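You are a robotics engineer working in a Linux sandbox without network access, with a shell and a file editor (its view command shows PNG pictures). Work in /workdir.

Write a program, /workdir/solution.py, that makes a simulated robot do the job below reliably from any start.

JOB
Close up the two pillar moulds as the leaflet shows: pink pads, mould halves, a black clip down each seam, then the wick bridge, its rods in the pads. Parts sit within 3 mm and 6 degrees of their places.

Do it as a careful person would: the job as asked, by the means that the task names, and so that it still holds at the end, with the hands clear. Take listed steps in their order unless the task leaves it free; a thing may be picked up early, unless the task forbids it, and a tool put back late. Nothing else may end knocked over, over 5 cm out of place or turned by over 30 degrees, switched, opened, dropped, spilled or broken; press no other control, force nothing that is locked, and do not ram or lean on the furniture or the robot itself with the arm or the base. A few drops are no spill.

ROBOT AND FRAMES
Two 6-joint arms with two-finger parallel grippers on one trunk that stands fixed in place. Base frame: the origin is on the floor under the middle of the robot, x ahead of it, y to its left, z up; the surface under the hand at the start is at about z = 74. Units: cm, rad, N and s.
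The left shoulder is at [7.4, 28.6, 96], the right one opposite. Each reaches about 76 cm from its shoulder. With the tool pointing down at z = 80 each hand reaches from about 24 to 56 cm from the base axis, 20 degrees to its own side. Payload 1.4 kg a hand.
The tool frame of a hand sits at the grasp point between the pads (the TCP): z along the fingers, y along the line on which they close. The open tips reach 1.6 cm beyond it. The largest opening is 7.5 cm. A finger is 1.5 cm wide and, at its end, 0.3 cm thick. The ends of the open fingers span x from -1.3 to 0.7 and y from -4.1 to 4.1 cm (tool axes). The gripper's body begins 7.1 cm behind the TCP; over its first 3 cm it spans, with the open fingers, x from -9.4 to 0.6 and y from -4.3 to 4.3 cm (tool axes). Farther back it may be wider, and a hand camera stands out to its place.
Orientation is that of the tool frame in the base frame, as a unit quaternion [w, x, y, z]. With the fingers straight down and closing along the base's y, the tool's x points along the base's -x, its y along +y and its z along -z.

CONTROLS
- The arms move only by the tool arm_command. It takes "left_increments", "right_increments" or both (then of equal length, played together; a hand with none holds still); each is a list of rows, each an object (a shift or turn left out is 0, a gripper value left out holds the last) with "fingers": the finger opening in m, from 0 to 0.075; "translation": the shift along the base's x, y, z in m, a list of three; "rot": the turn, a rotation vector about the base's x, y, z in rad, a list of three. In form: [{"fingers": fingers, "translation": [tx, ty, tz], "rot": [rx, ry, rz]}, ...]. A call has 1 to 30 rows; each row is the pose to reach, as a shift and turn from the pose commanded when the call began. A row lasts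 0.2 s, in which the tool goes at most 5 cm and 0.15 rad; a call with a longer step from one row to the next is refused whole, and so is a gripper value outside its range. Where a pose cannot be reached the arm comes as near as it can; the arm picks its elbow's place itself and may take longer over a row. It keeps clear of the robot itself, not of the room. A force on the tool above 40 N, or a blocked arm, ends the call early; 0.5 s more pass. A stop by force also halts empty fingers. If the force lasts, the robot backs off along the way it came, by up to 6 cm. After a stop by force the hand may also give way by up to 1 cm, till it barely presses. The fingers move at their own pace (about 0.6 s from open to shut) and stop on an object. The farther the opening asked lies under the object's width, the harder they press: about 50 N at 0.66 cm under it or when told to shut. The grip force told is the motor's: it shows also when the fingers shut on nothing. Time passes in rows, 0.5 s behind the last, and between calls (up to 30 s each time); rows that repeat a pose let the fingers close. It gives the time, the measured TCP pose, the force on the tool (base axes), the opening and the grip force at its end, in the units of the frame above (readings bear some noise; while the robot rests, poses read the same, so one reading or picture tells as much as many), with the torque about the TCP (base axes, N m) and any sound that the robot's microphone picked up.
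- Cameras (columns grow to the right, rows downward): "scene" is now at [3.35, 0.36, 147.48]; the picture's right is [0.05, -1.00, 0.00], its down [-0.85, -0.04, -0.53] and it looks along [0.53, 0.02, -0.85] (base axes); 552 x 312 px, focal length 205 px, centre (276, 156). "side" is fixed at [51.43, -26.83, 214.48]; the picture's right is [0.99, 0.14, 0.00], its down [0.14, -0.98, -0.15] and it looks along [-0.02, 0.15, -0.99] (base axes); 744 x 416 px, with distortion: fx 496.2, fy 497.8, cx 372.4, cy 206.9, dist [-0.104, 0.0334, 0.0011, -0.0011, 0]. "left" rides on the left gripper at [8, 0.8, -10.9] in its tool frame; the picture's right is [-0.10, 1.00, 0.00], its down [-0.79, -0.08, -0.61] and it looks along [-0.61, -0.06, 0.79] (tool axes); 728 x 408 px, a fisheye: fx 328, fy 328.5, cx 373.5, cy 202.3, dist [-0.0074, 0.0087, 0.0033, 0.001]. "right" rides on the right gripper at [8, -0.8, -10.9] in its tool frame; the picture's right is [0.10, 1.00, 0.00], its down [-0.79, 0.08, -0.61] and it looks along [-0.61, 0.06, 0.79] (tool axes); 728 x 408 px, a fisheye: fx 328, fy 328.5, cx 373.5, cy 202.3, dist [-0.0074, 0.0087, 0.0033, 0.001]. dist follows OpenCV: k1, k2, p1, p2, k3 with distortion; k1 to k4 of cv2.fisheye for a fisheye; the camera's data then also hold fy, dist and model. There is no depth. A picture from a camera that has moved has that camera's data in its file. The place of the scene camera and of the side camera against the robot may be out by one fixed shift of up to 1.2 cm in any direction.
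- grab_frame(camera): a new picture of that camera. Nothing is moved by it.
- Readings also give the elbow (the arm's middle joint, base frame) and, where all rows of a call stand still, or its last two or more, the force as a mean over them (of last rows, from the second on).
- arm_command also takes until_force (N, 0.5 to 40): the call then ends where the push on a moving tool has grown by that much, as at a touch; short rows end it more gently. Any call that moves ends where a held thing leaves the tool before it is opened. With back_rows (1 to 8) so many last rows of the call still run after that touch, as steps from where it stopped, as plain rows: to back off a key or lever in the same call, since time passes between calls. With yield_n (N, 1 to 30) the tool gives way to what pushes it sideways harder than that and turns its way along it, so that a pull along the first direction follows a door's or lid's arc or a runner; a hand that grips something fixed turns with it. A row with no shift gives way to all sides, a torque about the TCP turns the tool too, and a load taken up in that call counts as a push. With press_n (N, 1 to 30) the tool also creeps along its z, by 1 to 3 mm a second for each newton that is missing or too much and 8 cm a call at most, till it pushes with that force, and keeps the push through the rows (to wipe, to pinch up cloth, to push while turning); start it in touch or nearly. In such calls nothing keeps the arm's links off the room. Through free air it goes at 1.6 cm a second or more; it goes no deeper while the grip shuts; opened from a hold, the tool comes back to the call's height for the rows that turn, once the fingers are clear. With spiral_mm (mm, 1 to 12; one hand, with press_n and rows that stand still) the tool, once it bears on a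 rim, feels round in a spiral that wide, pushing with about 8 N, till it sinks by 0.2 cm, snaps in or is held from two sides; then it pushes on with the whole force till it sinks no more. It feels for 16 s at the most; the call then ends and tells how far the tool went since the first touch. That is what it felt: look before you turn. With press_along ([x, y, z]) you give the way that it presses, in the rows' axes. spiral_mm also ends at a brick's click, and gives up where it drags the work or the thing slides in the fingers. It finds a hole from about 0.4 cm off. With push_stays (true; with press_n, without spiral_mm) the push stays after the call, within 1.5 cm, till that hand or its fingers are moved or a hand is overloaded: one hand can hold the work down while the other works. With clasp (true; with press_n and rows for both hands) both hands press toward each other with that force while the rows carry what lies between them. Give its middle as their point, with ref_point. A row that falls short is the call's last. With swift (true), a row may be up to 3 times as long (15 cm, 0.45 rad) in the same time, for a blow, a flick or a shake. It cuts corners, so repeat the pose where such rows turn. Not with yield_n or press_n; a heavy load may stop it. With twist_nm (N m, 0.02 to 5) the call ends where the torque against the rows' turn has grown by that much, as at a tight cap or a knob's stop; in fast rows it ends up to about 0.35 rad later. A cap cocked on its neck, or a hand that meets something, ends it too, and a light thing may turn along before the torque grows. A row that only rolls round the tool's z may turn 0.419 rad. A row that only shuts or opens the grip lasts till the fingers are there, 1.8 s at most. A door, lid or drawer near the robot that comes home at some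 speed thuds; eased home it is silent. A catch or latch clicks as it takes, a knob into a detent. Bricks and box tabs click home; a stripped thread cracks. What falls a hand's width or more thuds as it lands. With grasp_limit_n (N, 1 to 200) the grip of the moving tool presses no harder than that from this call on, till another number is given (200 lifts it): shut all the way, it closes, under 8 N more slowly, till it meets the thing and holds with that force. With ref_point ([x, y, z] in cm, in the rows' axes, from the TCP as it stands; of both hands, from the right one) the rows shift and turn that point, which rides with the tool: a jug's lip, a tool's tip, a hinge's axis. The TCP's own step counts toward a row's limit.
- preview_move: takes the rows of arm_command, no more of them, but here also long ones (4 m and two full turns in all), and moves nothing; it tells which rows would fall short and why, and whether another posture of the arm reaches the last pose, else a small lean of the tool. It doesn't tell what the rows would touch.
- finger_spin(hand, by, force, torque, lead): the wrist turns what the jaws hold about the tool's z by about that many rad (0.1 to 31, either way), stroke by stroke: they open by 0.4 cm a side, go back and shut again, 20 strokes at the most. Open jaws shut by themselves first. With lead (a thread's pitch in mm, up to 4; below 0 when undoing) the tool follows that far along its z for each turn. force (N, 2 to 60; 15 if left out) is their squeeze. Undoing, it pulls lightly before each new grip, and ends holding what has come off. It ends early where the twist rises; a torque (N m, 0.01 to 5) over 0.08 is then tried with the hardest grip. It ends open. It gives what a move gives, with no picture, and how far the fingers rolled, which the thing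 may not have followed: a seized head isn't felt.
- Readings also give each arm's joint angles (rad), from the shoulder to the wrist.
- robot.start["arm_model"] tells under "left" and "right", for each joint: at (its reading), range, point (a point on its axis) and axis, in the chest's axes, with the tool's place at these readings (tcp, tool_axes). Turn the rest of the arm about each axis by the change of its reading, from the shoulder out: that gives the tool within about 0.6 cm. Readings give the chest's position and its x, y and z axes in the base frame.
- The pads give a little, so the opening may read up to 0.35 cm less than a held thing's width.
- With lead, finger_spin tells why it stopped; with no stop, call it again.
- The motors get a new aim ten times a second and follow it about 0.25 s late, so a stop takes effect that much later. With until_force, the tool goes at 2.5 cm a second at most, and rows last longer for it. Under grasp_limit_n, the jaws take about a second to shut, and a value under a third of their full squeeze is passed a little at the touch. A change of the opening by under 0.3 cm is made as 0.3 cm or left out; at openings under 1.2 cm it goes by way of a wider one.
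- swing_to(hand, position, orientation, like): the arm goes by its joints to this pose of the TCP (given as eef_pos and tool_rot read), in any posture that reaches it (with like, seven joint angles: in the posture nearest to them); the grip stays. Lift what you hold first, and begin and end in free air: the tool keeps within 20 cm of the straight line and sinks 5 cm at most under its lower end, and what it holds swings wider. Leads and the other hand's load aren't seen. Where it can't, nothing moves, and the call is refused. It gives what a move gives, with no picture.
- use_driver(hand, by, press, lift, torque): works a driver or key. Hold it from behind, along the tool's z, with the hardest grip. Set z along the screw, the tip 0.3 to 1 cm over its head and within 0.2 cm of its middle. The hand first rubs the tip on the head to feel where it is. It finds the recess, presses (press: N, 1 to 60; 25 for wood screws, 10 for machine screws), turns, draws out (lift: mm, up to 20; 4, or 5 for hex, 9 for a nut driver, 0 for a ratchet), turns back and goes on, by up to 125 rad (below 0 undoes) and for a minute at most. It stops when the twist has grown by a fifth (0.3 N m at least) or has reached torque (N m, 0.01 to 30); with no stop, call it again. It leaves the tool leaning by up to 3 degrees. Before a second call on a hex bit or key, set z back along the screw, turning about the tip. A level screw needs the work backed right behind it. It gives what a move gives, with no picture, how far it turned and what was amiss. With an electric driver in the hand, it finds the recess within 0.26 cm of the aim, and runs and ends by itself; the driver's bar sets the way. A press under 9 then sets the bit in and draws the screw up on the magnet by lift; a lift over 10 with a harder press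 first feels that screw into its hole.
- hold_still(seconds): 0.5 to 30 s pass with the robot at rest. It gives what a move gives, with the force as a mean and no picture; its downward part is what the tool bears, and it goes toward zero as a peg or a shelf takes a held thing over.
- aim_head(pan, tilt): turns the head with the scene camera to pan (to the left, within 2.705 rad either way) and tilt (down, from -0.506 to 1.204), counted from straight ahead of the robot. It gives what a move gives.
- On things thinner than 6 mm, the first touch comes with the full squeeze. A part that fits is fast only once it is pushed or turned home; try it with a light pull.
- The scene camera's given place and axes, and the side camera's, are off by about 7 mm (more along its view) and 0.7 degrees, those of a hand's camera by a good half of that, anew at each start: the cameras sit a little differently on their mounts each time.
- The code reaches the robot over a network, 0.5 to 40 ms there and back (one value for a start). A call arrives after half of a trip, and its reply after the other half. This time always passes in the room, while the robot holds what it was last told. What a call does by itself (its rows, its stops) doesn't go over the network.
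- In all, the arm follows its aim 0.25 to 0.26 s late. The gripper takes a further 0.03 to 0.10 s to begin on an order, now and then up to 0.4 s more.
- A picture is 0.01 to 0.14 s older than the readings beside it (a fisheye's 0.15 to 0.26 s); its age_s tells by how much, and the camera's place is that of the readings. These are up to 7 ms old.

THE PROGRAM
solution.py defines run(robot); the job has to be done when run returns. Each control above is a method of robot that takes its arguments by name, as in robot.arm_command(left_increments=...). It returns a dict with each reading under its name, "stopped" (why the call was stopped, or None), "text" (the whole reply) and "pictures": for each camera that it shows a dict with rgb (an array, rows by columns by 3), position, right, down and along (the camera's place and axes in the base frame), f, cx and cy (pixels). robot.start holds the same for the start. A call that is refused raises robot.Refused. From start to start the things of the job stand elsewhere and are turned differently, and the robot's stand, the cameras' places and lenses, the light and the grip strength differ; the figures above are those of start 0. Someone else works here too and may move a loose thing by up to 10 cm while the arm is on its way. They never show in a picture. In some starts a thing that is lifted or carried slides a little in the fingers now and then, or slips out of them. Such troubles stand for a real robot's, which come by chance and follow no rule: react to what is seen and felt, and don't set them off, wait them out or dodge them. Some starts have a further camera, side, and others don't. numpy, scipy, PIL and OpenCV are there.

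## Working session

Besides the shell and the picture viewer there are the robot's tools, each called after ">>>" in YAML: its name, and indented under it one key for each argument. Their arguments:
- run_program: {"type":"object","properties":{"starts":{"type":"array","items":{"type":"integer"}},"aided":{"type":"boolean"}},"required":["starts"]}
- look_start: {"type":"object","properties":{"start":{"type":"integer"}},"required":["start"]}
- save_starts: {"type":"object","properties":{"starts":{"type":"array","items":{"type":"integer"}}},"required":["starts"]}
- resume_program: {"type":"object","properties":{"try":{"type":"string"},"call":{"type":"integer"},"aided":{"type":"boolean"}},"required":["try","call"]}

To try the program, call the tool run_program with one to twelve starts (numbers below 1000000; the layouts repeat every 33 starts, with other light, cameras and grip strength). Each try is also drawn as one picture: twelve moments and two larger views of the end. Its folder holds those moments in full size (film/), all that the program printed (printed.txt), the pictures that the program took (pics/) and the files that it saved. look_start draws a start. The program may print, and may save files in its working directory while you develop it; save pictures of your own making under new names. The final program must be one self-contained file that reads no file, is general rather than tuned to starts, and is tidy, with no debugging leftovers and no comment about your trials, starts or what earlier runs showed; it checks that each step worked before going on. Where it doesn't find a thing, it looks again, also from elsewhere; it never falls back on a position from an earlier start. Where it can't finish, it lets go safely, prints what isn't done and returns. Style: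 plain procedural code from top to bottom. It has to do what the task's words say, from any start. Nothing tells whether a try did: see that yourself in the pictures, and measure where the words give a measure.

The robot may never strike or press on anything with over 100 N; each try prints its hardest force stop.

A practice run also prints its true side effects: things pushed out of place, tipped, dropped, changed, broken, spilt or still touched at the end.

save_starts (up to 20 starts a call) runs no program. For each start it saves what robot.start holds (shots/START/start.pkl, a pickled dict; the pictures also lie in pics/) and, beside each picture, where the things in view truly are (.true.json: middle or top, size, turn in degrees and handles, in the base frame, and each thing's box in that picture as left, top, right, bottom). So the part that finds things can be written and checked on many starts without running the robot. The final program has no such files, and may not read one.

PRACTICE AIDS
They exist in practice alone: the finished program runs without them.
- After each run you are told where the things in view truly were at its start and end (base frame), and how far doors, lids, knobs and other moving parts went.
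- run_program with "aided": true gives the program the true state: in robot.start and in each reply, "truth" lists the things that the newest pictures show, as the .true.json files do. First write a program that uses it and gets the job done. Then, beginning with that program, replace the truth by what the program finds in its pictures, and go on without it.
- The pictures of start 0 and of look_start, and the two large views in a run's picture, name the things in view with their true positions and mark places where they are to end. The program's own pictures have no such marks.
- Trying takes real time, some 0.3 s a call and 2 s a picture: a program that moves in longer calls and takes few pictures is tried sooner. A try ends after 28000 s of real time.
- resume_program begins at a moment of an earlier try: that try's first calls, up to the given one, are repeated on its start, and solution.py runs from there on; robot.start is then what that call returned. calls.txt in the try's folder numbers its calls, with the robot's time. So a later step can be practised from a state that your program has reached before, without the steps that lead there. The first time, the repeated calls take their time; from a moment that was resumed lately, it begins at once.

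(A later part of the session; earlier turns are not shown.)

```bash
cd /workdir && cat dev/x_base.py dev/lay.py dev/mont.py dev/lv.py; sed -n 1,60p dev/ba.py; cat solution.py
```

```text
import pickle, time
import numpy as np
from scipy.spatial.transform import Rotation as Rot
def qmat(q): return Rot.from_quat([q[1],q[2],q[3],q[0]]).as_matrix()
DOWN=np.diag([-1.,1,-1])
def Rz(a): c,s=np.cos(a),np.sin(a); return np.array([[c,-s,0],[s,c,0],[0,0,1.]])
def Ry(a): c,s=np.cos(a),np.sin(a); return np.array([[c,0,s],[0,1.,0],[-s,0,c]])
def Rx(a): c,s=np.cos(a),np.sin(a); return np.array([[1.,0,0],[0,c,-s],[0,s,c]])
SIDE={'left':1,'right':-1}
LO=np.array([-2.5,-1.536,0.035,-1.536,-1.536,-2.059]); HI=np.array([2.5,2.059,3.054,1.536,1.536,2.059])
L1,L2,B2,L3,L4,OX=26.4,np.hypot(24.5,6),np.arctan2(6,24.5),7.4,16.63,4.4
def fk(h,q):
    a=q[1]; b=q[1]+q[2]-B2; c=q[1]+q[2]+q[3]
    r=2+L1*np.sin(a)+L2*np.sin(b)+L3*np.sin(c); z=96+L1*np.cos(a)+L2*np.cos(b)+L3*np.cos(c)
    R=Rz(q[0])@Ry(c)@Rx(q[4])@Rz(q[5])
    return np.array([6+r*np.cos(q[0]),30*SIDE[h]+r*np.sin(q[0]),z])+R@[OX,0,L4],R
def ik(h,p,R):
    W=np.array(p)-R@[OX,0,L4]-[6,30*SIDE[h],96]
    q0=np.arctan2(W[1],W[0]); M=Rz(-q0)@R
    c=np.arctan2(M[0,2],M[2,2])%(2*np.pi); q4=-np.arcsin(M[1,2]); q5=np.arctan2(M[1,0],M[1,1])
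    r=np.hypot(W[0],W[1])-2-L3*np.sin(c); z=W[2]-L3*np.cos(c)
    ce=(r*r+z*z-L1*L1-L2*L2)/(2*L1*L2)
    if abs(ce)>0.995: return None
    e=np.arccos(ce); q1=np.arctan2(r,z)-np.arctan2(L2*np.sin(e),L1+L2*np.cos(e)); q2=e+B2
    q=np.array([q0,q1,q2,c-q1-q2,q4,q5])
    if (q<LO+0.02).any() or (q>HI-0.02).any(): return None
    return q
def joints(h,r):
    j=r[h+'_joint angles']; s=-SIDE[h]
    return np.array([s*j[0],j[1],j[3],j[4],s*(j[5]-np.pi/2),s*j[6]])
S={}
LOG=[];MOV=[]
def init(robot):
    S['robot']=robot; S['r']=robot.start
    S['cmd']={h:pose(h) for h in('left','right')}
def pose(h):
    r=S['r']; return np.array(r[h+'_eef_pos'],float),qmat(r[h+'_tool_rot'])
def note(r):
    if 'left_eef_pos' in r: S['r']=r
    return r
def play(h,poses,f=None,quiet=False,**kw):
    while poses:
        ch,poses=poses[:30],poses[30:]
        p0,R0=S['cmd'][h]; rows=[]
        for p,R in ch:
            row={'translation':list(map(float,(p-p0)/100)),'rot':list(map(float,Rot.from_matrix(R@R0.T).as_rotvec()))}
            if f is not None: row['fingers']=f/100
            rows.append(row)
        r=note(S['robot'].arm_command(**{h+'_increments':rows},**kw))
        S['cmd'][h]=(p,R)
        pm,Rm=pose(h)
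        MOV.append(dict(h=h,cmd=(p,R),read={k:v for k,v in r.items() if k not in('pictures','truth')}))
        if not quiet: print(f"t={r['clock']:.1f}",h,'to',np.round(p,1),'err',np.round(pm-p,2),np.round(np.degrees(Rot.from_matrix(Rm@R.T).as_rotvec()),1),'F',r[h+'_wrist_force'],'w',r[h+'_gripper_width'],r[h+'_grip_force'],r['stopped'],r['text'].split('clock:')[0],r['text'].split('head pan')[-1].split('\n')[1:])
        if r['stopped']: S['cmd'][h]=(pm,Rm); return r
    return r
def move(h,p,R=None,f=None,v=3.0,w=0.12,hold=0,**kw):
    p0,R0=S['cmd'][h]
    if R is None: R=R0
    if ik(h,p,R) is None: print('UNREACHABLE',h,p); return None
    d=np.array(p,float)-p0; rv=Rot.from_matrix(R@R0.T).as_rotvec()
    n=int(max(1,np.ceil(np.linalg.norm(d)/v),np.ceil(np.linalg.norm(rv)/w)))
    return play(h,[(p0+d*min(1,i/n),Rot.from_rotvec(rv*min(1,i/n)).as_matrix()@R0) for i in range(1,n+1+hold)],f,**kw)
def jmove(h,p,R,f=None,hold=1,**kw):
    q0=ik(h,*S['cmd'][h]); q1=ik(h,p,R)
    if q0 is None: q0=joints(h,S['r'])
    if q1 is None: print('UNREACHABLE',h,p); return None
    n=1
    while True:
        P=[fk(h,q0+(q1-q0)*i/n) for i in range(n+1)]
        if all(np.linalg.norm(a[0]-b[0])<4 and Rot.from_matrix(a[1]@b[1].T).magnitude()<0.14 for a,b in zip(P,P[1:])): break
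        n+=1
    return play(h,P[1:]+[P[-1]]*hold,f,**kw)
def snap(c,tag=''):
    r=S['robot'].grab_frame(camera=c); note(r)
    LOG.append(dict(tag=tag,cam=c,pic=r['pictures'][c],cmd=dict(S['cmd']),read={k:v for k,v in S['r'].items() if k not in('pictures','text','truth')},truth=r.get('truth')))
    return r
def dump():
    pickle.dump(LOG,open('log.pkl','wb')); pickle.dump(MOV,open('mov.pkl','wb'))
def cam_at(h,target,intool,yaw,pitch,roll=0):
    R=Rz(yaw)@Ry(-pitch)@DOWN@Rz(roll)
    return np.array(target)-R@np.array(intool,float),R
import json,glob,pickle,numpy as np
def things(s):
    out={}
    for f in glob.glob(f'/workdir/shots/{s}/pics/*.true.json'):
        for t in json.load(open(f))['things']:
            out[(t['name'],tuple(t['centre']))]=t
    return sorted(out.values(),key=lambda t:t['name'])
if __name__=='__main__':
  for s in range(40):
    d=pickle.load(open(f'/workdir/shots/{s}/start.pkl','rb'))
    print('==',s,d['left_eef_pos'],d['right_eef_pos'],d['head pan, tilt'],d['chest position'],'side',d['pictures']['side']['position'] if 'side' in d['pictures'] else None)
    print('   ','; '.join(f"{t['name'].replace('six-sided','6').replace('square','4').replace('mould ','').replace('floor ','').replace('seam ','').replace('pillar ','')} {t['centre'][0]:.0f},{t['centre'][1]:.0f} {t['yaw']:.0f}" for t in things(s)))
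import sys,cv2,numpy as np
def mont(files,out,cols=2,scale=1,rot=True,crop=None,gamma=1):
    ims=[]
    for f in files:
        im=cv2.imread(f) if isinstance(f,str) else f
        if crop: im=im[crop[1]:crop[3],crop[0]:crop[2]]
        if rot: im=im[::-1,::-1]
        if gamma!=1: im=(255*(im/255.)**gamma).astype(np.uint8)
        im=cv2.resize(im,None,fx=scale,fy=scale,interpolation=cv2.INTER_CUBIC if scale>1 else cv2.INTER_AREA)
        if isinstance(f,str): cv2.putText(im,f.split('/')[-1][:-4],(3,14),0,0.45,(0,255,255),1)
        ims.append(im)
    h=max(i.shape[0] for i in ims); w=max(i.shape[1] for i in ims)
    rows=(len(ims)+cols-1)//cols
    M=np.zeros((rows*h,cols*w,3),np.uint8)
    for k,i in enumerate(ims): M[k//cols*h:k//cols*h+i.shape[0],k%cols*w:k%cols*w+i.shape[1]]=i
    cv2.imwrite(out,M)
if __name__=='__main__':
    import argparse
    a=argparse.ArgumentParser(); a.add_argument('f',nargs='+'); a.add_argument('-o',default='/workdir/v/a.png'); a.add_argument('-c',type=int,default=2); a.add_argument('-s',type=float,default=1); a.add_argument('-n',action='store_true'); a.add_argument('--crop',type=int,nargs=4); a.add_argument('-g',type=float,default=1)
    a=a.parse_args(); mont(a.f,a.o,a.c,a.s,not a.n,a.crop,a.g)
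import sys,pickle,argparse,cv2,glob
from mont import mont
a=argparse.ArgumentParser(); a.add_argument('run'); a.add_argument('i',type=int,nargs='+'); a.add_argument('-o',default='/workdir/v/a.png'); a.add_argument('-c',type=int,default=2); a.add_argument('-s',type=float,default=1); a.add_argument('-n',action='store_true'); a.add_argument('--crop',type=int,nargs=4); a.add_argument('-g',type=float,default=0.7)
a=a.parse_args(); L=pickle.load(open(glob.glob(f'/workdir/runs/{a.run}*/log.pkl')[0],'rb'))
mont([L[i]['pic']['rgb'][:,:,::-1].copy() for i in a.i],a.o,a.c,a.s,not a.n,a.crop,a.g)
exec(open('/workdir/dev/x_base.py').read())
import cv2,sys,json
from scipy.optimize import least_squares
sys.path.insert(0,'/workdir/dev')
from lay import things
from mont import mont
np.set_printoptions(suppress=True,linewidth=200,precision=3)
P0=dict(t=1.0,ph=0.6,sx=6.8,a6=2.2,a4=2.0,w=0.3,fl=4.7,bl=0.3,bw=0.5,ft=0.3,H=9.0,
 ri6=2.6,ro6=3.2,ri4=2.4,ro4=3.0,rtop=0.1,rch=0.1,gap=0.4,pk6=2.25,pk4=2.05,
 p6=2.15,p4=1.95,pch=0.15,pcv=0.2,hole=0.6,pH=2.5,cx=1.0,cy=0.95,cH=4.4,slot=0.4,bh=1.3,bw2=0.8,top=2.4,fl6=4.7,fl4=4.7)
def ring(n,a,gap=0):
    ang=np.arange(n//2+1)*2*np.pi/n; P=a/np.cos(np.pi/n)*np.c_[np.cos(ang),np.sin(ang)]
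    P[0]+=(P[1]-P[0])*gap/P[1,1]; P[-1]=P[0]*[-1,1]; return P
def at(P,z): return np.c_[P,np.full(len(P),z)]
def sweep(rails,caps=True):
    G=np.array(rails); Q=[]
    for j in range(len(G)):
        a,b=G[j],G[(j+1)%len(G)]
        Q+=[[a[i],a[i+1],b[i+1],b[i]] for i in range(G.shape[1]-1)]
    if caps: Q+=[G[[0,1,-2,-1],0],G[[-1,-2,1,0],-1]]
    return np.array(Q)
def wall(o,i,z0,z1,caps=True): return sweep([at(o,z0),at(o,z1),at(i,z1),at(i,z0)],caps)
def box(x0,x1,y0,y1,z0,z1): return wall([[x1,y0],[x1,y1]],[[x0,y0],[x0,y1]],z0,z1)
def both(Q): return np.r_[Q,Q*[-1,-1,1]]
def models(p):
    g=type('o',(),p); M={}
    parts=[(box(-13.5,13.5,-5.5,5.5,0,g.t),'grey')]
    for n,x,c in((6,-g.sx,'teal'),(4,g.sx,'orange')):
        ri,ro,a,pk,pa=[p[k+str(n)] for k in('ri','ro','a','pk','p')]; z=g.t+g.ph
        parts.append((both(wall(ring(n,ro),ring(n,pk),g.t,z,False))+[x,0,0],'grey'))
        parts.append((both(sweep([at(ring(n,r,g.gap),zz) for r,zz in((ro,z),(ro,g.top-g.rch),(ro-g.rtop,g.top),(ri+g.rtop,g.top),(ri,g.top-g.rch),(ri,z))]))+[x,0,0],c))
        g.fl=p['fl%d'%n]; o=ring(n,a+g.w,g.ft); i=ring(n,a)
        oe=np.array([[g.fl,g.bw],[g.fl-g.bl,g.bw],[g.fl-g.bl-.001,g.ft]]); ie=oe*[1,0]
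        M['half%d'%n]=[(wall(np.r_[oe,o,oe[::-1]*[-1,1]],np.r_[ie,i,ie[::-1]*[-1,1]],0,g.H),c)]
        M['pad%d'%n]=[(both(sweep([at(ring(n,r),zz) for r,zz in((pa,0),(pa,g.pH-g.pcv),(pa-g.pch,g.pH),(g.hole,g.pH),(.2,0))],False)),'pink')]
    M['base']=parts
    o=np.array([[-g.cx,-g.cy],[g.cx,-g.cy],[g.cx,g.cy],[-g.cx,g.cy]]); i=np.array([[-g.cx,-g.slot],[0.1,-g.slot],[0.1,g.slot],[-g.cx,g.slot]])
    M['clip']=[(wall(o,i,0,g.cH-.2),'black'),(box(-g.cx,g.cx,-g.cy,g.cy,g.cH-.2,g.cH),'black')]
    M['bridge']=[(box(-12.4,12.4,-g.bw2,g.bw2,10.3-g.bh,10.3),'wood')]
    M['block']=[(box(-8.8,8.8,-2.8,2.8,0,4),'wood')]
    return {k:(np.concatenate([q for q,c in v]),np.concatenate([[c]*len(q) for q,c in v])) for k,v in M.items()}
def normals(Q):
    n=np.cross(Q[:,2]-Q[:,0],Q[:,3]-Q[:,1]); return n/(np.linalg.norm(n,axis=1,keepdims=True)+1e-12)
def samples(Q,step=0.25):
    E={}; N=normals(Q)
    for qi,q in enumerate(Q):
        for k in range(4): E.setdefault(frozenset([tuple(np.round(q[k],3)+0),tuple(np.round(q[(k+1)%4],3)+0)]),[]).append((qi,k))
    out=[]
    for v in E.values():
        qi,k=v[0]; L=np.linalg.norm(Q[qi,k]-Q[qi,(k+1)%4])
        if L<0.3 or (len(v)>1 and N[qi]@N[v[1][0]]>0.97): continue
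        n=max(1,int((L-.2)/step))
        out+=[(qi,k,v[-1][0],(0.1+(L-.2)*(i+.5)/n)/L) for i in range(n)]
    return np.array(out)
def spts(Q,s):
    qi,k=s[:,0].astype(int),s[:,1].astype(int); a,b=Q[qi,k],Q[qi,(k+1)%4]
    return a+(b-a)*s[:,3:4],(b-a)/np.linalg.norm(b-a,axis=1,keepdims=True)
def proj(pic,X):
    r=np.hypot(X[:,0],X[:,1])+1e-9; th=np.arctan2(r,X[:,2]); k=pic['dist']; t2=th*th
    d=th*(1+t2*(k[0]+t2*(k[1]+t2*(k[2]+t2*k[3]))))/r
import pickle, time
import numpy as np
from scipy.spatial.transform import Rotation as Rot
def qmat(q): return Rot.from_quat([q[1],q[2],q[3],q[0]]).as_matrix()
DOWN=np.diag([-1.,1,-1])
def Rz(a): c,s=np.cos(a),np.sin(a); return np.array([[c,-s,0],[s,c,0],[0,0,1.]])
def Ry(a): c,s=np.cos(a),np.sin(a); return np.array([[c,0,s],[0,1.,0],[-s,0,c]])
def Rx(a): c,s=np.cos(a),np.sin(a); return np.array([[1.,0,0],[0,c,-s],[0,s,c]])
SIDE={'left':1,'right':-1}
LO=np.array([-2.5,-1.536,0.035,-1.536,-1.536,-2.059]); HI=np.array([2.5,2.059,3.054,1.536,1.536,2.059])
L1,L2,B2,L3,L4,OX=26.4,np.hypot(24.5,6),np.arctan2(6,24.5),7.4,16.63,4.4
def fk(h,q):
    a=q[1]; b=q[1]+q[2]-B2; c=q[1]+q[2]+q[3]
    r=2+L1*np.sin(a)+L2*np.sin(b)+L3*np.sin(c); z=96+L1*np.cos(a)+L2*np.cos(b)+L3*np.cos(c)
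    R=Rz(q[0])@Ry(c)@Rx(q[4])@Rz(q[5])
    return np.array([6+r*np.cos(q[0]),30*SIDE[h]+r*np.sin(q[0]),z])+R@[OX,0,L4],R
def ik(h,p,R):
    W=np.array(p)-R@[OX,0,L4]-[6,30*SIDE[h],96]
    q0=np.arctan2(W[1],W[0]); M=Rz(-q0)@R
    c=np.arctan2(M[0,2],M[2,2])%(2*np.pi); q4=-np.arcsin(M[1,2]); q5=np.arctan2(M[1,0],M[1,1])
    r=np.hypot(W[0],W[1])-2-L3*np.sin(c); z=W[2]-L3*np.cos(c)
    ce=(r*r+z*z-L1*L1-L2*L2)/(2*L1*L2)
    if abs(ce)>0.995: return None
    e=np.arccos(ce); q1=np.arctan2(r,z)-np.arctan2(L2*np.sin(e),L1+L2*np.cos(e)); q2=e+B2
    q=np.array([q0,q1,q2,c-q1-q2,q4,q5])
    if (q<LO+0.02).any() or (q>HI-0.02).any(): return None
    return q
def joints(h,r):
    j=r[h+'_joint angles']; s=-SIDE[h]
    return np.array([s*j[0],j[1],j[3],j[4],s*(j[5]-np.pi/2),s*j[6]])
S={}
LOG=[];MOV=[]
def init(robot):
    S['robot']=robot; S['r']=robot.start
    S['cmd']={h:pose(h) for h in('left','right')}
def pose(h):
    r=S['r']; return np.array(r[h+'_eef_pos'],float),qmat(r[h+'_tool_rot'])
def note(r):
    if 'left_eef_pos' in r: S['r']=r
    return r
def play(h,poses,f=None,quiet=False,**kw):
    while poses:
        ch,poses=poses[:30],poses[30:]
        p0,R0=S['cmd'][h]; rows=[]
        for p,R in ch:
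            row={'translation':list(map(float,(p-p0)/100)),'rot':list(map(float,Rot.from_matrix(R@R0.T).as_rotvec()))}
            if f is not None: row['fingers']=f/100
            rows.append(row)
        r=note(S['robot'].arm_command(**{h+'_increments':rows},**kw))
        S['cmd'][h]=(p,R)
        pm,Rm=pose(h)
        MOV.append(dict(h=h,cmd=(p,R),read={k:v for k,v in r.items() if k not in('pictures','truth')}))
        if not quiet: print(f"t={r['clock']:.1f}",h,'to',np.round(p,1),'err',np.round(pm-p,2),np.round(np.degrees(Rot.from_matrix(Rm@R.T).as_rotvec()),1),'F',r[h+'_wrist_force'],'w',r[h+'_gripper_width'],r[h+'_grip_force'],r['stopped'],r['text'].split('clock:')[0],r['text'].split('head pan')[-1].split('\n')[1:])
        if r['stopped']: S['cmd'][h]=(pm,Rm); return r
    return r
def move(h,p,R=None,f=None,v=3.0,w=0.12,hold=0,**kw):
    p0,R0=S['cmd'][h]
    if R is None: R=R0
    if ik(h,p,R) is None: print('UNREACHABLE',h,p); return None
    d=np.array(p,float)-p0; rv=Rot.from_matrix(R@R0.T).as_rotvec()
    n=int(max(1,np.ceil(np.linalg.norm(d)/v),np.ceil(np.linalg.norm(rv)/w)))
    return play(h,[(p0+d*min(1,i/n),Rot.from_rotvec(rv*min(1,i/n)).as_matrix()@R0) for i in range(1,n+1+hold)],f,**kw)
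def jmove(h,p,R,f=None,hold=1,**kw):
    q0=ik(h,*S['cmd'][h]); q1=ik(h,p,R)
    if q0 is None: q0=joints(h,S['r'])
    if q1 is None: print('UNREACHABLE',h,p); return None
    n=1
    while True:
        P=[fk(h,q0+(q1-q0)*i/n) for i in range(n+1)]
        if all(np.linalg.norm(a[0]-b[0])<4 and Rot.from_matrix(a[1]@b[1].T).magnitude()<0.14 for a,b in zip(P,P[1:])): break
        n+=1
    return play(h,P[1:]+[P[-1]]*hold,f,**kw)
def snap(c,tag=''):
    r=S['robot'].grab_frame(camera=c); note(r)
    LOG.append(dict(tag=tag,cam=c,pic=r['pictures'][c],cmd=dict(S['cmd']),read={k:v for k,v in S['r'].items() if k not in('pictures','text','truth')},truth=r.get('truth')))
    return r
def dump():
    pickle.dump(LOG,open('log.pkl','wb')); pickle.dump(MOV,open('mov.pkl','wb'))
def cam_at(h,target,intool,yaw,pitch,roll=0):
    R=Rz(yaw)@Ry(-pitch)@DOWN@Rz(roll)
    return np.array(target)-R@np.array(intool,float),R
def both(qs):
    q0={h:ik(h,*S['cmd'][h]) for h in qs}; n=1
    for h in qs:
        if q0[h] is None: q0[h]=joints(h,S['r'])
    while True:
        P={h:[fk(h,q0[h]+(qs[h]-q0[h])*i/n) for i in range(n+1)] for h in qs}
        if all(np.linalg.norm(a[0]-b[0])<4.5 and Rot.from_matrix(a[1]@b[1].T).magnitude()<0.14 for h in qs for a,b in zip(P[h],P[h][1:])): break
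        n+=1
    kw={h+'_increments':[{'translation':list(map(float,(p-S['cmd'][h][0])/100)),'rot':list(map(float,Rot.from_matrix(R@S['cmd'][h][1].T).as_rotvec()))} for p,R in P[h][1:]] for h in qs}
    r=note(S['robot'].arm_command(**kw))
    for h in qs: S['cmd'][h]=P[h][-1]
def run(robot):
    init(robot)
    both({h:np.array([SIDE[h]*0.6,-0.25,1.9,1.2,0,0]) for h in SIDE})
    note(robot.aim_head(pan=0,tilt=1.0)); snap('scene')
    dump()
```

View /workdir/start0/pics/000_scene.png

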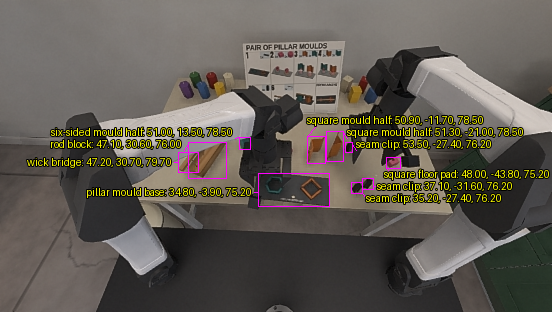

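```bash
cd /workdir && ls runs runs/007_start1 shots/0 shots/0/pics && cat shots/0/pics/000_scene.true.json | head -c 2500; cd dev; python lay.py | cut -c1-330 | head -80
```

```text
runs:
002_start1
004_start0
005_start0
006_start0
007_start1
007_start11
007_start3
007_start7

runs/007_start1:
calls.txt
film
film.png
log.pkl
mov.pkl
pics
printed.txt
solution.py

shots/0:
pics
start.pkl

shots/0/pics:
000_left.json
000_left.png
000_left.true.json
000_right.json
000_right.png
000_right.true.json
000_scene.json
000_scene.png
000_scene.true.json
000_side.json
000_side.png
000_side.true.json
{"time_s": 0.0, "things": [{"name": "pillar mould base", "centre": [34.8, -3.9, 75.2], "size": [27.0, 11.0, 2.4], "yaw": -94.0, "tilt": 0, "foot_top_z": [74.0, 76.4], "box": [258, 173, 329, 206]}, {"name": "six-sided floor pad", "centre": [50.8, -1.4, 75.2], "size": [5.0, 4.3, 2.5], "yaw": -18.0, "tilt": 0, "foot_top_z": [74.0, 76.5]}, {"name": "six-sided mould half", "centre": [51.0, 13.5, 78.5], "size": [9.4, 2.5, 9.0], "yaw": -123.0, "tilt": 0, "foot_top_z": [74.0, 83.0], "box": [239, 137, 250, 149]}, {"name": "six-sided mould half", "centre": [70.0, 23.0, 78.5], "size": [9.4, 2.5, 9.0], "yaw": -162.0, "tilt": 0, "foot_top_z": [74.0, 83.0]}, {"name": "square floor pad", "centre": [48.0, -43.8, 75.2], "size": [5.5, 5.5, 2.5], "yaw": -21.0, "tilt": 0, "foot_top_z": [74.0, 76.5], "box": [386, 157, 400, 168]}, {"name": "square mould half", "centre": [50.9, -11.7, 78.5], "size": [9.4, 3.2, 9.0], "yaw": -39.0, "tilt": 0, "foot_top_z": [74.0, 83.0], "box": [307, 136, 325, 163]}, {"name": "square mould half", "centre": [51.3, -21.0, 78.5], "size": [9.4, 3.2, 9.0], "yaw": 156.0, "tilt": 0, "foot_top_z": [74.0, 83.0], "box": [326, 131, 343, 161]}, {"name": "seam clip", "centre": [35.2, -27.4,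 76.2], "size": [2.0, 1.9, 4.4], "yaw": 19.0, "tilt": 0, "foot_top_z": [74.0, 78.4], "box": [351, 182, 362, 193]}, {"name": "seam clip", "centre": [37.1, -31.6, 76.2], "size": [2.0, 1.9, 4.4], "yaw": 72.0, "tilt": 0, "foot_top_z": [74.0, 78.4], "box": [362, 178, 373, 189]}, {"name": "seam clip", "centre": [53.5, -27.4, 76.2], "size": [2.0, 1.9, 4.4], "yaw": 117.0, "tilt": 0, "foot_top_z": [74.0, 78.4], "box": [345, 142, 352, 152]}, {"name": "seam clip", "centre": [62.4, -33.7, 76.2], "size": [2.0, 1.9, 4.4], "yaw": 99.0, "tilt": 0, "foot_top_z": [74.0, 78.4]}, {"name": "wick bridge", "centre": [47.2, 30.7, 79.7], "size": [24.8, 1.6, 10.3], "yaw": -20.0, "tilt": 2, "foot_top_z": [74.6, 84.9], "box": [178, 152, 198, 172]}, {"name": "rod block", "centre": [47.1, 30.6, 76.0], "size": [17.6, 5.6, 4.0], "yaw": -20.0, "tilt": 0, "foot_top_z": [74.0, 78.0], "box": [188, 142, 226, 178]}]}== 0 [26.75, 5.4, 95.86] [32.57, -22.3, 99.91] [0.045, 1.012] [0.0, -0.01, 95.99] side [ 51.43 -26.83 214.48]
    base 35,-4 -94; rod block 47,31 -20; clip 35,-27 19; clip 37,-32 72; clip 54,-27 117; clip 62,-34 99; 6 pad 51,-1 -18; 6 half 51,14 -123; 6 half 70,23 -162; 4 pad 48,-44 -21; 4 half 51,-12 -39; 4 half 51,-21 156; wick bridge 47,31 -20
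== 1 [27.3, 1.7, 95.81] [31.12, -35.73, 95.76] [-0.393, 0.934] [0.0, -0.01, 96.0] side [ 37.86  -0.86 179.14]
    base 54,-20 -135; clip 29,-56 -39; clip 37,-30 37; clip 52,-56 33; clip 43,-35 17; 6 pad 72,-5 3; 6 half 57,1 95; 6 half 76,-14 -110; 4 pad 34,-36 150; 4 half 62,-34 -113; 4 half 45,-12 5; wick bridge 75,12 -37
== 2 [25.45, 9.73, 102.31] [30.79, -13.07, 100.56] [0.091, 1.044] [0.02, 0.01, 96.01] side [ 67.78  16.37 168.15]
    base 40,-0 22; rod block 43,36 0; clip 34,-23 40; clip 53,-28 85; clip 49,-23 178; clip 28,-23 -34; 6 pad 34,19 99; 6 half 49,19 -23; 6 half 60,22 -60; 4 pad 41,-29 -9; 4 half 52,-16 5; 4 half 41,-17 168; wick bridge 43,36 0
== 3 [30.64, 38.24, 95.68] [30.16, -25.32, 98.65] [-0.079, 1.065] [-0.0, -0.01, 96.01] side [ 13.12 -19.24 185.24]
    base 46,-20 88; rod block 46,24 0; clip 37,-13 108; clip 48,-40 143; clip 37,-42 75; clip 39,-50 -104; 6 pad 39,11 -44; 6 half 47,11 -92; 6 half 51,32 -163; 4 pad 29,-24 -49; 4 half 64,-54 105; 4 half 62,-41 -154; wick bridge 46,24 0
== 4 [32.14, 22.92, 95.78] [28.41, -43.2, 101.08] [0.086, 1.197] [0.0, -0.02, 95.99] side [ 28.96   6.2  184.61]
    base 55,12 49; rod block 44,47 -14; clip 69,-9 -116; clip 73,-18 -34; clip 50,-8 35; clip 43,-11 166; 6 pad 36,23 -137; 6 half 62,32 -122; 6 half 37,33 -62; 4 pad 36,7 -25; 4 half 37,-24 -84; 4 half 58,-12 -156; wick bridge 44,48 -14
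== 5 [30.53, 13.63, 95.83] [34.19, -19.59, 95.81] [-0.087, 1.098] [0.01, -0.0, 96.01] side [ 55.04   4.27 179.81]
    leaflet 71,-3 -91; base 37,1 72; rod block 43,37 0; clip 50,-29 55; clip 22,-28 -45; clip 53,-24 -140; clip 37,-46 3; 6 pad 23,8 -34; 6 half 38,23 -115; 6 half 54,20 -41; 4 pad 22,-7 124; 4 half 50,-40 -102; 4 half 54,-10 -55; wick bridge 43,37 0
== 6 [35.07, 18.01, 95.84] [26.41, -45.93, 95.72] [-0.03, 1.161] [-0.01, 0.0, 95.99] side [ 22.98 -20.86 183.36]
    base 47,11 3; rod block 54,47 -4; clip 45,-42 111; clip 46,-8 -82; clip 40,-30 146; clip 33,-24 8; 6 pad 39,26 55; 6 half 38,40 -144; 6 half 62,27 35; 4 pad 62,-22 -86; 4 half 35,-13 53; 4 half 55,-14 0; wick bridge 54,47 -4
== 7 [27.18, 2.98, 95.89] [28.01, -27.69, 98.87] [-0.147, 0.997] [-0.01, -0.0, 96.0] side [ 36.16   1.28 186.31]
    base 50,-10 -178; clip 58,-42 -176; clip 47,-22 -128; clip 53,-40 -120; clip 56,-34 -99; 6 pad 59,21 -143; 6 half 59,6 -76; 6 half 48,3 -67; 4 pad 73,-14 46; 4 half 40,-52 149; 4 half 57,-24 63; wick bridge 62,36 -5
== 8 [33.9, 19.8, 95.9] [26.82, -45.34, 98.05] [0.274, 1.073] [0.01, 0.01, 96.0] side [ 31.15  32.6  182.21]
    base 49,6 -172; rod block 55,49 7; clip 47,-6 -100; clip 60,-10 23; clip 43,-20 -151; clip 56,-35 -78; 6 pad 54,28 179; 6 half 71,17 -67; 6 half 48,20 161; 4 pad 42,-11 179; 4 half 56,-21 3; 4 half 68,-2 108; wick bridge 55,49 7
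== 9 [28.1, 43.58, 95.57] [29.71, -15.26, 98.54] [0.195, 1.089] [0.01, 0.01, 96.0] side [ 62.33  10.28 220.07]
    base 38,6 -83; rod block 30,40 12; clip 34,-42 -2; clip 50,-5 -52; clip 46,-32 -69; clip 39,-14 -129; 6 pad 52,39 32; 6 half 35,55 -55; 6 half 36,27 -24; 4 pad 25,-13 -98; 4 half 52,19 -147; 4 half 25,-30 99; wick bridge 30,40 12
== 10 [34.59, 19.25, 95.85] [34.93, -18.32, 95.83] [0.216, 1.094] [0.01, -0.01, 96.0] side [ 51.1   -2.58 215.23]
    leaflet 76,6 -87; base 51,9 -75; rod block 41,41 -24; clip 42,-33 80; clip 29,-10 150; clip 63,-24 35; clip 27,-19 -165; 6 pad 24,41 -141; 6 half 32,19 172; 6 half 48,31 -7; 4 pad 29,3 -147; 4 half 37,-12 167; 4 half 55,-19 128; wick bridge 41,41 -24; yellow 4 pillar 74,-24 -39
== 11 [27.24, 1.05, 95.95] [30.75, -24.82, 95.83] [0.049, 1.127] [0.01, 0.01, 96.0] side [ 44.77  33.89 216.86]
    leaflet 65,2 -84; base 37,-3 -82; rod block 43,38 -32; clip 18,-29 -83; clip 27,-34 156; clip 32,-24 -35; clip 53,-29 -69; 6 pad 24,19 22; 6 half 21,0 35; 6 half 37,20 -167; 4 pad 44,-24 139; 4 half 24,-23 70; 4 half 47,-44 -163; wick bridge 44,38 -32; yellow 4 pillar 69,-34 -39
== 12 [31.97, 9.85, 95.84] [32.44, -22.46, 95.87] [0.08, 1.11] [0.01, 0.01, 96.0] side [ 69.79   7.29 178.54]
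    base 37,10 47; rod block 41,46 9; clip 45,-29 112; clip 39,-27 -46; clip 54,-38 -68; clip 53,-0 -171; 6 pad 43,32 159; 6 half 62,25 42; 6 half 57,11 -70; 4 pad 29,-13 71; 4 half 49,-11 85; 4 half 52,-20 11; wick bridge 41,46 9
== 13 [26.35, 7.01, 98.35] [29.08, -56.31, 95.9] [-0.232, 1.105] [0.01, -0.0, 96.01] side [ 59.31  -6.14 184.39]
    base 43,-5 35; rod block 34,30 20; clip 30,-29 166; clip 29,-57 -178; clip 52,-26 -154; clip 47,-42 -59; 6 pad 43,13 107; 6 half 53,16 -162; 6 half 53,31 42; 4 pad 42,-36 85; 4 half 40,-24 -176; 4 half 64,-35 48; wick bridge 34,30 20
== 14 [32.75, 22.17, 98.2] [32.41, -8.06, 95.81] [-0.058, 1.1] [-0.02, -0.0, 96.0] side [ 44.3  -13.42 215.48]
    leaflet 69,4 -91; base 35,7 131; rod block 44,42 -2; clip 51,-5 115; clip 45,-32 -6; clip 51,1 -175; clip 37,-23 166; 6 pad 27,26 60; 6 half 53,9 -112; 6 half 50,32 121; 4 pad 53,-17 160; 4 half 36,-16 36; 4 half 24,-25 164; wick bridge 44,42 -2
== 15 [28.29, 43.53, 95.64] [29.15, -16.27, 99.69] [-0.061, 1.07] [0.0, 0.01, 96.01] side [ 50.11 -18.57 184.45]
    base 34,-6 -97; rod block 41,35 25; clip 26,-50 -134; clip 28,-31 8; clip 56,-6 61; clip 42,-23 -68; 6 pad 47,22 -173; 6 half 55,7 74; 6 half 36,23 166; 4 pad 47,9 -7; 4 half 59,-31 -24; 4 half 38,-34 -178; wick bridge 41,35 25
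== 16 [33.55, 20.62, 95.83] [28.42, -42.45, 95.42] [0.134, 0.915] [-0.01, 0.0, 96.0] side [ 20.08   8.   190.54]
    leaflet 77,26 -89; base 47,24 -74; clip 55,6 110; clip 49,-6 -33; clip 55,-9 68; clip 53,-14 128; 6 pad 31,43 -88; 6 half 46,46 154; 6 half 62,30 -109; 4 pad 32,-12 -66; 4 half 31,25 -125; 4 half 42,-26 -44; wick bridge 50,60 -19
== 17 [26.74, 5.47, 95.83] [34.23, -25.86, 95.86] [0.07, 1.011] [0.02, 0.01, 96.0] side [  8.97  26.14 218.41]
    base 45,-4 1; clip 53,-26 89; clip 63,-29 -25; clip 48,-14 -69; clip 33,-28 85; 6 pad 53,16 -11; 6 half 66,8 -70; 6 half 53,24 162; 4 pad 67,-20 157; 4 half 48,-27 110; 4 half 36,-38 143; wick bridge 52,45 28
== 18 [31.85, 10.46, 95.74] [29.4, -15.79, 100.9] [-0.014, 1.028] [-0.01, 0.01, 96.0] side [ 78.54  -5.13 178.85]
    base 48,8 -92; rod block 48,32 9; clip 40,-23 -9; clip 50,-24 167; clip 49,-38 156; clip 52,-44 82; 6 pad 35,9 -116; 6 half 54,-14 -65; 6 half 55,46 -166; 4 pad 61,9 44; 4 half 37,-14 147; 4 half 58,-28 98; wick bridge 48,33 9
== 19 [31.81, 9.99, 95.89] [26.2, -46.46, 95.75] [-0.126, 0.995] [-0.0, -0.0, 95.99] side [ 18.87  -3.39 184.14]
    base 52,5 -98; rod block 54,44 2; clip 53,-20 127; clip 43,-25 140; clip 38,-24 -18; clip 64,-20 -159; 6 pad 38,20 -10; 6 half 43,32 87; 6 half 53,27 142; 4 pad 34,4 -121; 4 half 53,-38 123; 4 half 45,-14 -173; wick bridge 54,44 2
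== 20 [26.78, 5.21, 98.16] [31.17, -24.15, 101.17] [-0.185, 1.073] [0.0, -0.01, 95.99] side [  6.07 -45.36 206.9 ]
    base 41,-9 -93; rod block 46,27 12; clip 25,-44 -33; clip 26,-32 -23; clip 41,-34 -163; clip 23,-49 61; 6 pad 26,-20 -136; 6 half 54,-2 -120; 6 half 52,15 6; 4 pad 55,-47 118; 4 half 33,-34 -115; 4 half 51,-20 93; wick bridge 46,28 12
== 21 [27.02, 4.23, 95.86] [31.03, -24.37, 101.35] [-0.033, 1.021] [0.02, -0.01, 96.01] side [ 15.71  18.41 177.68]
    base 46,5 -78; clip 60,-10 -166; clip 59,-29 116; clip 36,-22 -109; clip 54,-24 -43; 6 pad 47,28 82; 6 half 35,29 -162; 6 half 65,-1 60; 4 pad 39,-15 104; 4 half 52,-18 -169; 4 half 42,-35 78; wick bridge 52,40 4
== 22 [26.65, 6.47, 99.02] [31.18, -24.22, 95.88] [0.185, 1.122] [-0.0, -0.0, 96.0] side [ 58.67  -4.98 182.31]
    base 32,6 96; rod block 34,44 23; clip 45,-12 94; clip 21,-12 -15; clip 45,-30 74; clip 54,-40 51; 6 pad 25,31 26; 6 half 39,31 -28; 6 half 52,5 101; 4 pad 45,2 -94; 4 half 56,-19 142; 4 half 31,-20 32; wick bridge 34,44 23
== 23 [30.19, 14.48, 101.15] [26.19, -46.7, 97.84] [0.145, 1.03] [0.01, -0.0, 96.0] side [  9.97 -21.37 176.99]
    base 42,4 -93; rod block 38,41 -25; clip 35,-19 -69; clip 31,-14 -128; clip 60,-4 -179; clip 54,-33 123; 6 pad 30,0 154; 6 half 54,-6 -94; 6 half 55,11 32; 4 pad 40,-15 93; 4 half 32,-28 109; 4 half 52,-16 17; wick bridge 38,41 -25
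== 24 [31.86, 9.78, 95.87] [25.87, -46.28, 100.57] [0.222, 0.915] [-0.01, -0.01, 96.01] side [ 21.59 -13.27 183.05]
    base 39,9 -37; rod block 36,42 12; clip 52,-7 -17; clip 32,-12 -70; clip 43,-16 89; clip 54,-18 111; 6 pad 60,2 121; 6 half 63,27 86; 6 half 33,25 -5; 4 pad 44,-45 -143; 4 half 46,-20 -2; 4 half 46,-30 -40; wick bridge 36,42 12
== 25 [33.91, 20.12, 98.11] [29.25, -41.82, 95.56] [0.171, 0.99] [0.01, -0.0, 95.97] side [  8.57   9.82 217.7 ]
    base 57,17 -93; clip 44,-18 155; clip 48,-4 -53; clip 68,-2 124; clip 46,2 97; 6 pad 43,42 48; 6 half 42,22 179; 6 half 52,39 103; 4 pad 56,-25 20; 4 half 54,-15 -79; 4 half 62,-6 93; wick bridge 54,54 11
== 26 [26.76, 5.64, 95.83] [35.49, -22.85, 95.84] [0.087, 1.086] [-0.0, -0.01, 95.99] side [ 61.84 -20.52 179.21]
    base 34,4 -81; rod block 50,38 31; clip 27,-32 -159; clip 50,-10 -13; clip 49,-29 -75; clip 30,-41 -105; 6 pad 38,27 83; 6 half 52,-0 124; 6 half 51,20 45; 4 pad 60,-12 -65; 4 half 39,-19 -27; 4 half 41,-33 109; wick bridge 50,38 31
== 27 [31.96, 9.74, 95.86] [26.06, -46.71, 98.53] [-0.058, 1.014] [0.0, -0.0, 95.99] side [ 26.05  -4.45 186.66]
    base 51,4 -144; rod block 38,32 -24; clip 38,-33 -145; clip 48,-18 -105; clip 32,-27 -135; clip 58,-26 53; 6 pad 39,49 26; 6 half 52,20 178; 6 half 63,30 -39; 4 pad 32,-4 47; 4 half 51,-43 144; 4 half 33,-16 -94; wick bridge 38,32 -24
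== 28 [31.72, 10.15, 95.87] [28.78, -17.02, 99.38] [0.115, 1.049] [0.01, -0.01, 96.01] side [ 73.36   5.8  178.62]
    leaflet 74,4 -87; base 36,5 -78; rod block 52,44 -6; clip 41,-36 127; clip 38,-15 1; clip 35,-25 59; clip 47,-31 81; 6 pad 33,31 17; 6 half 48,32 148; 6 half 50,9 98; 4 pad 53,-20 -72; 4 half 55,-2 -173; 4 half 58,-29 -43; wick bridge 52,44 -6
== 29 [34.61, 18.98, 95.86] [25.17, -10.41, 101.81] [0.134, 1.096] [0.0, -0.01, 96.0] side [ 13.92 -18.4  181.38]
    leaflet 74,7 -91; base 34,8 80; rod block 46,39 -21; clip 41,-18 92; clip 64,-20 125; clip 36,-32 -163; clip 34,-27 -145; 6 pad 28,35 -129; 6 half 21,-3 -112; 6 half 53,26 -167; 4 pad 42,-42 46; 4 half 52,-11 156; 4 half 50,7 -102; wick bridge 46,39 -21
== 30 [26.72, 5.56, 100.73] [28.87, -16.83, 99.18] [0.009, 1.082] [0.01, -0.02, 95.99] side [ -0.94  32.56 208.2 ]
    base 37,-5 91; rod block 47,31 6; clip 22,-28 73; clip 34,-22 115; clip 23,-12 166; clip 42,-42 106; 6 pad 35,21 -165; 6 half 49,-6 -141; 6 half 50,12 -134; 4 pad 24,1 116; 4 half 32,-34 93; 4 half 55,-21 -85; wick bridge 47,31 6
== 31 [31.05, 11.67, 95.85] [31.21, -53.87, 95.87] [-0.208, 1.012] [-0.01, -0.01, 96.0] side [ 22.35 -36.66 178.3 ]
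    base 49,-1 16; rod block 52,29 -19; clip 40,-23 18; clip 37,-56 -3; clip 46,-13 36; clip 48,-53 -8; 6 pad 37,14 82; 6 half 48,18 83; 6 half 61,17 -69; 4 pad 59,-35 -175; 4 half 49,-41 11; 4 half 59,-19 102; wick bridge 52,30 -19
== 32 [30.59, 13.43, 95.83] [26.93, -45.32, 95.64] [-0.044, 0.979] [0.01, -0.0, 96.01] side [ 27.79   4.49 183.76]
    base 52,8 94; rod block 51,41 -2; clip 53,-21 -82; clip 42,-18 -44; clip 34,-22 2; clip 33,-13 141; 6 pad 34,6 -77; 6 half 34,27 51; 6 half 50,31 72; 4 pad 66,5 14; 4 half 54,-31 -30; 4 half 61,-13 159; wick bridge 52,41 -2
== 33 [26.72, 5.12, 95.77] [28.37, -17.61, 101.96] [-0.22, 0.92] [-0.02, 0.0, 96.01] side [ 16.04 -26.4  212.01]
    base 35,-4 -94; rod block 47,31 -20; clip 35,-27 19; clip 37,-32 72; clip 54,-27 117; clip 62,-34 99; 6 pad 51,-1 -18; 6 half 51,14 -123; 6 half 70,23 -162; 4 pad 48,-44 -21; 4 half 51,-12 -39; 4 half 51,-21 156; wick bridge 47,31 -20
== 34 [27.35, -0.66, 95.83] [27.71, -33.92, 100.73] [-0.4, 0.942] [-0.0, 0.01, 96.01] side [ 43.42  -3.84 180.17]
    base 54,-20 -135; clip 29,-56 -39; clip 37,-30 37; clip 52,-56 33; clip 43,-35 17; 6 pad 72,-5 3; 6 half 57,1 95; 6 half 76,-14 -110; 4 pad 34,-36 150; 4 half 62,-34 -113; 4 half 45,-12 5; wick bridge 75,12 -37
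== 35 [31.19, 11.7, 95.87] [35.88, -21.46, 95.83] [0.119, 1.147] [-0.01, -0.01, 95.99] side [  8.41  36.27 199.01]
    base 40,-0 22; rod block 43,36 0; clip 34,-23 40; clip 53,-28 85; clip 49,-23 178; clip 28,-23 -34; 6 pad 34,19 99; 6 half 49,19 -23; 6 half 60,22 -60; 4 pad 41,-29 -9; 4 half 52,-16 5; 4 half 41,-17 168; wick bridge 43,36 0
== 36 [30.7, 38.31, 95.7] [28.91, -26.73, 101.35] [-0.093, 1.052] [0.0, -0.01, 96.0] side [ 35.95 -20.   188.83]
    base 46,-20 88; rod block 46,24 0; clip 37,-13 108; clip 48,-40 143; clip 37,-42 75; clip 39,-50 -104; 6 pad 39,11 -44; 6 half 47,11 -92; 6 half 51,32 -163; 4 pad 29,-24 -49; 4 half 64,-54 105; 4 half 62,-41 -154; wick bridge 46,24 0
== 37 [34.74, 23.61, 95.82] [28.16, -43.09, 95.67] [0.51, 0.97] [0.01, 0.0, 96.0] side [  6.8   -2.64 214.51]
    base 55,12 49; rod block 44,47 -14; clip 69,-9 -116; clip 73,-18 -34; clip 50,-8 35; clip 43,-11 166; 6 pad 36,23 -137; 6 half 62,32 -122; 6 half 37,33 -62; 4 pad 36,7 -25; 4 half 37,-24 -84; 4 half 58,-12 -156; wick bridge 44,48 -14
== 38 [31.13, 12.33, 95.85] [34.66, -18.68, 95.83] [-0.016, 1.108] [-0.0, -0.0, 96.01] side [ 63.78   9.34 176.85]
    leaflet 71,-3 -91; base 37,1 72; rod block 43,37 0; clip 50,-29 55; clip 22,-28 -45; clip 53,-24 -140; clip 37,-46 3; 6 pad 23,8 -34; 6 half 38,23 -115; 6 half 54,20 -41; 4 pad 22,-7 124; 4 half 50,-40 -102; 4 half 54,-10 -55; wick bridge 43,37 0
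== 39 [25.94, 46.56, 98.15] [32.03, -9.62, 95.83] [-0.031, 0.958] [0.0, 0.02, 96.0] side [ 25.16 -28.13 180.25]
    base 47,11 3; rod block 54,47 -4; clip 45,-42 111; clip 46,-8 -82; clip 40,-30 146; clip 33,-24 8; 6 pad 39,26 55; 6 half 38,40 -144; 6 half 62,27 35; 4 pad 62,-22 -86; 4 half 35,-13 53; 4 half 55,-14 0; wick bridge 54,47 -4
```

```bash
cd /workdir/dev && python mont.py ../runs/007_start1/pics/*scene.png ../runs/007_start11/pics/*scene.png -n -c 1 -s 2.6 --crop 70 30 480 260 -o ../v/a.png; ls ../runs/007_start1/pics/; python lv.py 005 4 10 24 25 40 41 -o ../v/b.png; python -c "
import pickle
L=pickle.load(open('/workdir/runs/005_start0/log.pkl','rb'))
print([(i,l['tag'],l['cam']) for i,l in enumerate(L)])"
```

```text
000_left.json
000_left.png
000_right.json
000_right.png
000_scene.json
000_scene.png
000_side.json
000_side.png
003_scene.json
003_scene.png
[(0, 'base', 'left'), (1, 'base', 'left'), (2, 'hexsock', 'left'), (3, 'hexsock', 'left'), (4, 'hexsock', 'left'), (5, 'hexsock', 'left'), (6, 'hexsock', 'left'), (7, 'sqsock', 'left'), (8, 'sqsock', 'left'), (9, 'sqsock', 'left'), (10, 'hexhalf', 'left'), (11, 'hexhalf', 'left'), (12, 'hexhalf', 'left'), (13, 'hexhalf', 'left'), (14, 'hexhalf', 'left'), (15, 'sqhalf', 'left'), (16, 'bridge', 'left'), (17, 'bridge', 'left'), (18, 'bridge', 'left'), (19, 'bridge', 'left'), (20, 'sqhalf', 'right'), (21, 'sqhalf', 'right'), (22, 'clip', 'right'), (23, 'clip', 'right'), (24, 'clip', 'right'), (25, 'clip', 'right'), (26, 'clipheld', 'left'), (27, 'gripper', 'left'), (28, 'clipheld', 'left'), (29, 'gripper', 'left'), (30, 'clipheld', 'left'), (31, 'gripper', 'left'), (32, 'clipheld', 'left'), (33, 'gripper', 'left'), (34, 'clipheld', 'left'), (35, 'gripper', 'left'), (36, 'clipheld', 'left'), (37, 'gripper',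 'left'), (38, 'pad', 'right'), (39, 'pad', 'right'), (40, 'pad', 'right'), (41, 'pad', 'right'), (42, 'padheld', 'left'), (43, 'padheld', 'left'), (44, 'padheld', 'left'), (45, 'padheld', 'left'), (46, 'padheld', 'left'), (47, 'padheld', 'left')]
```

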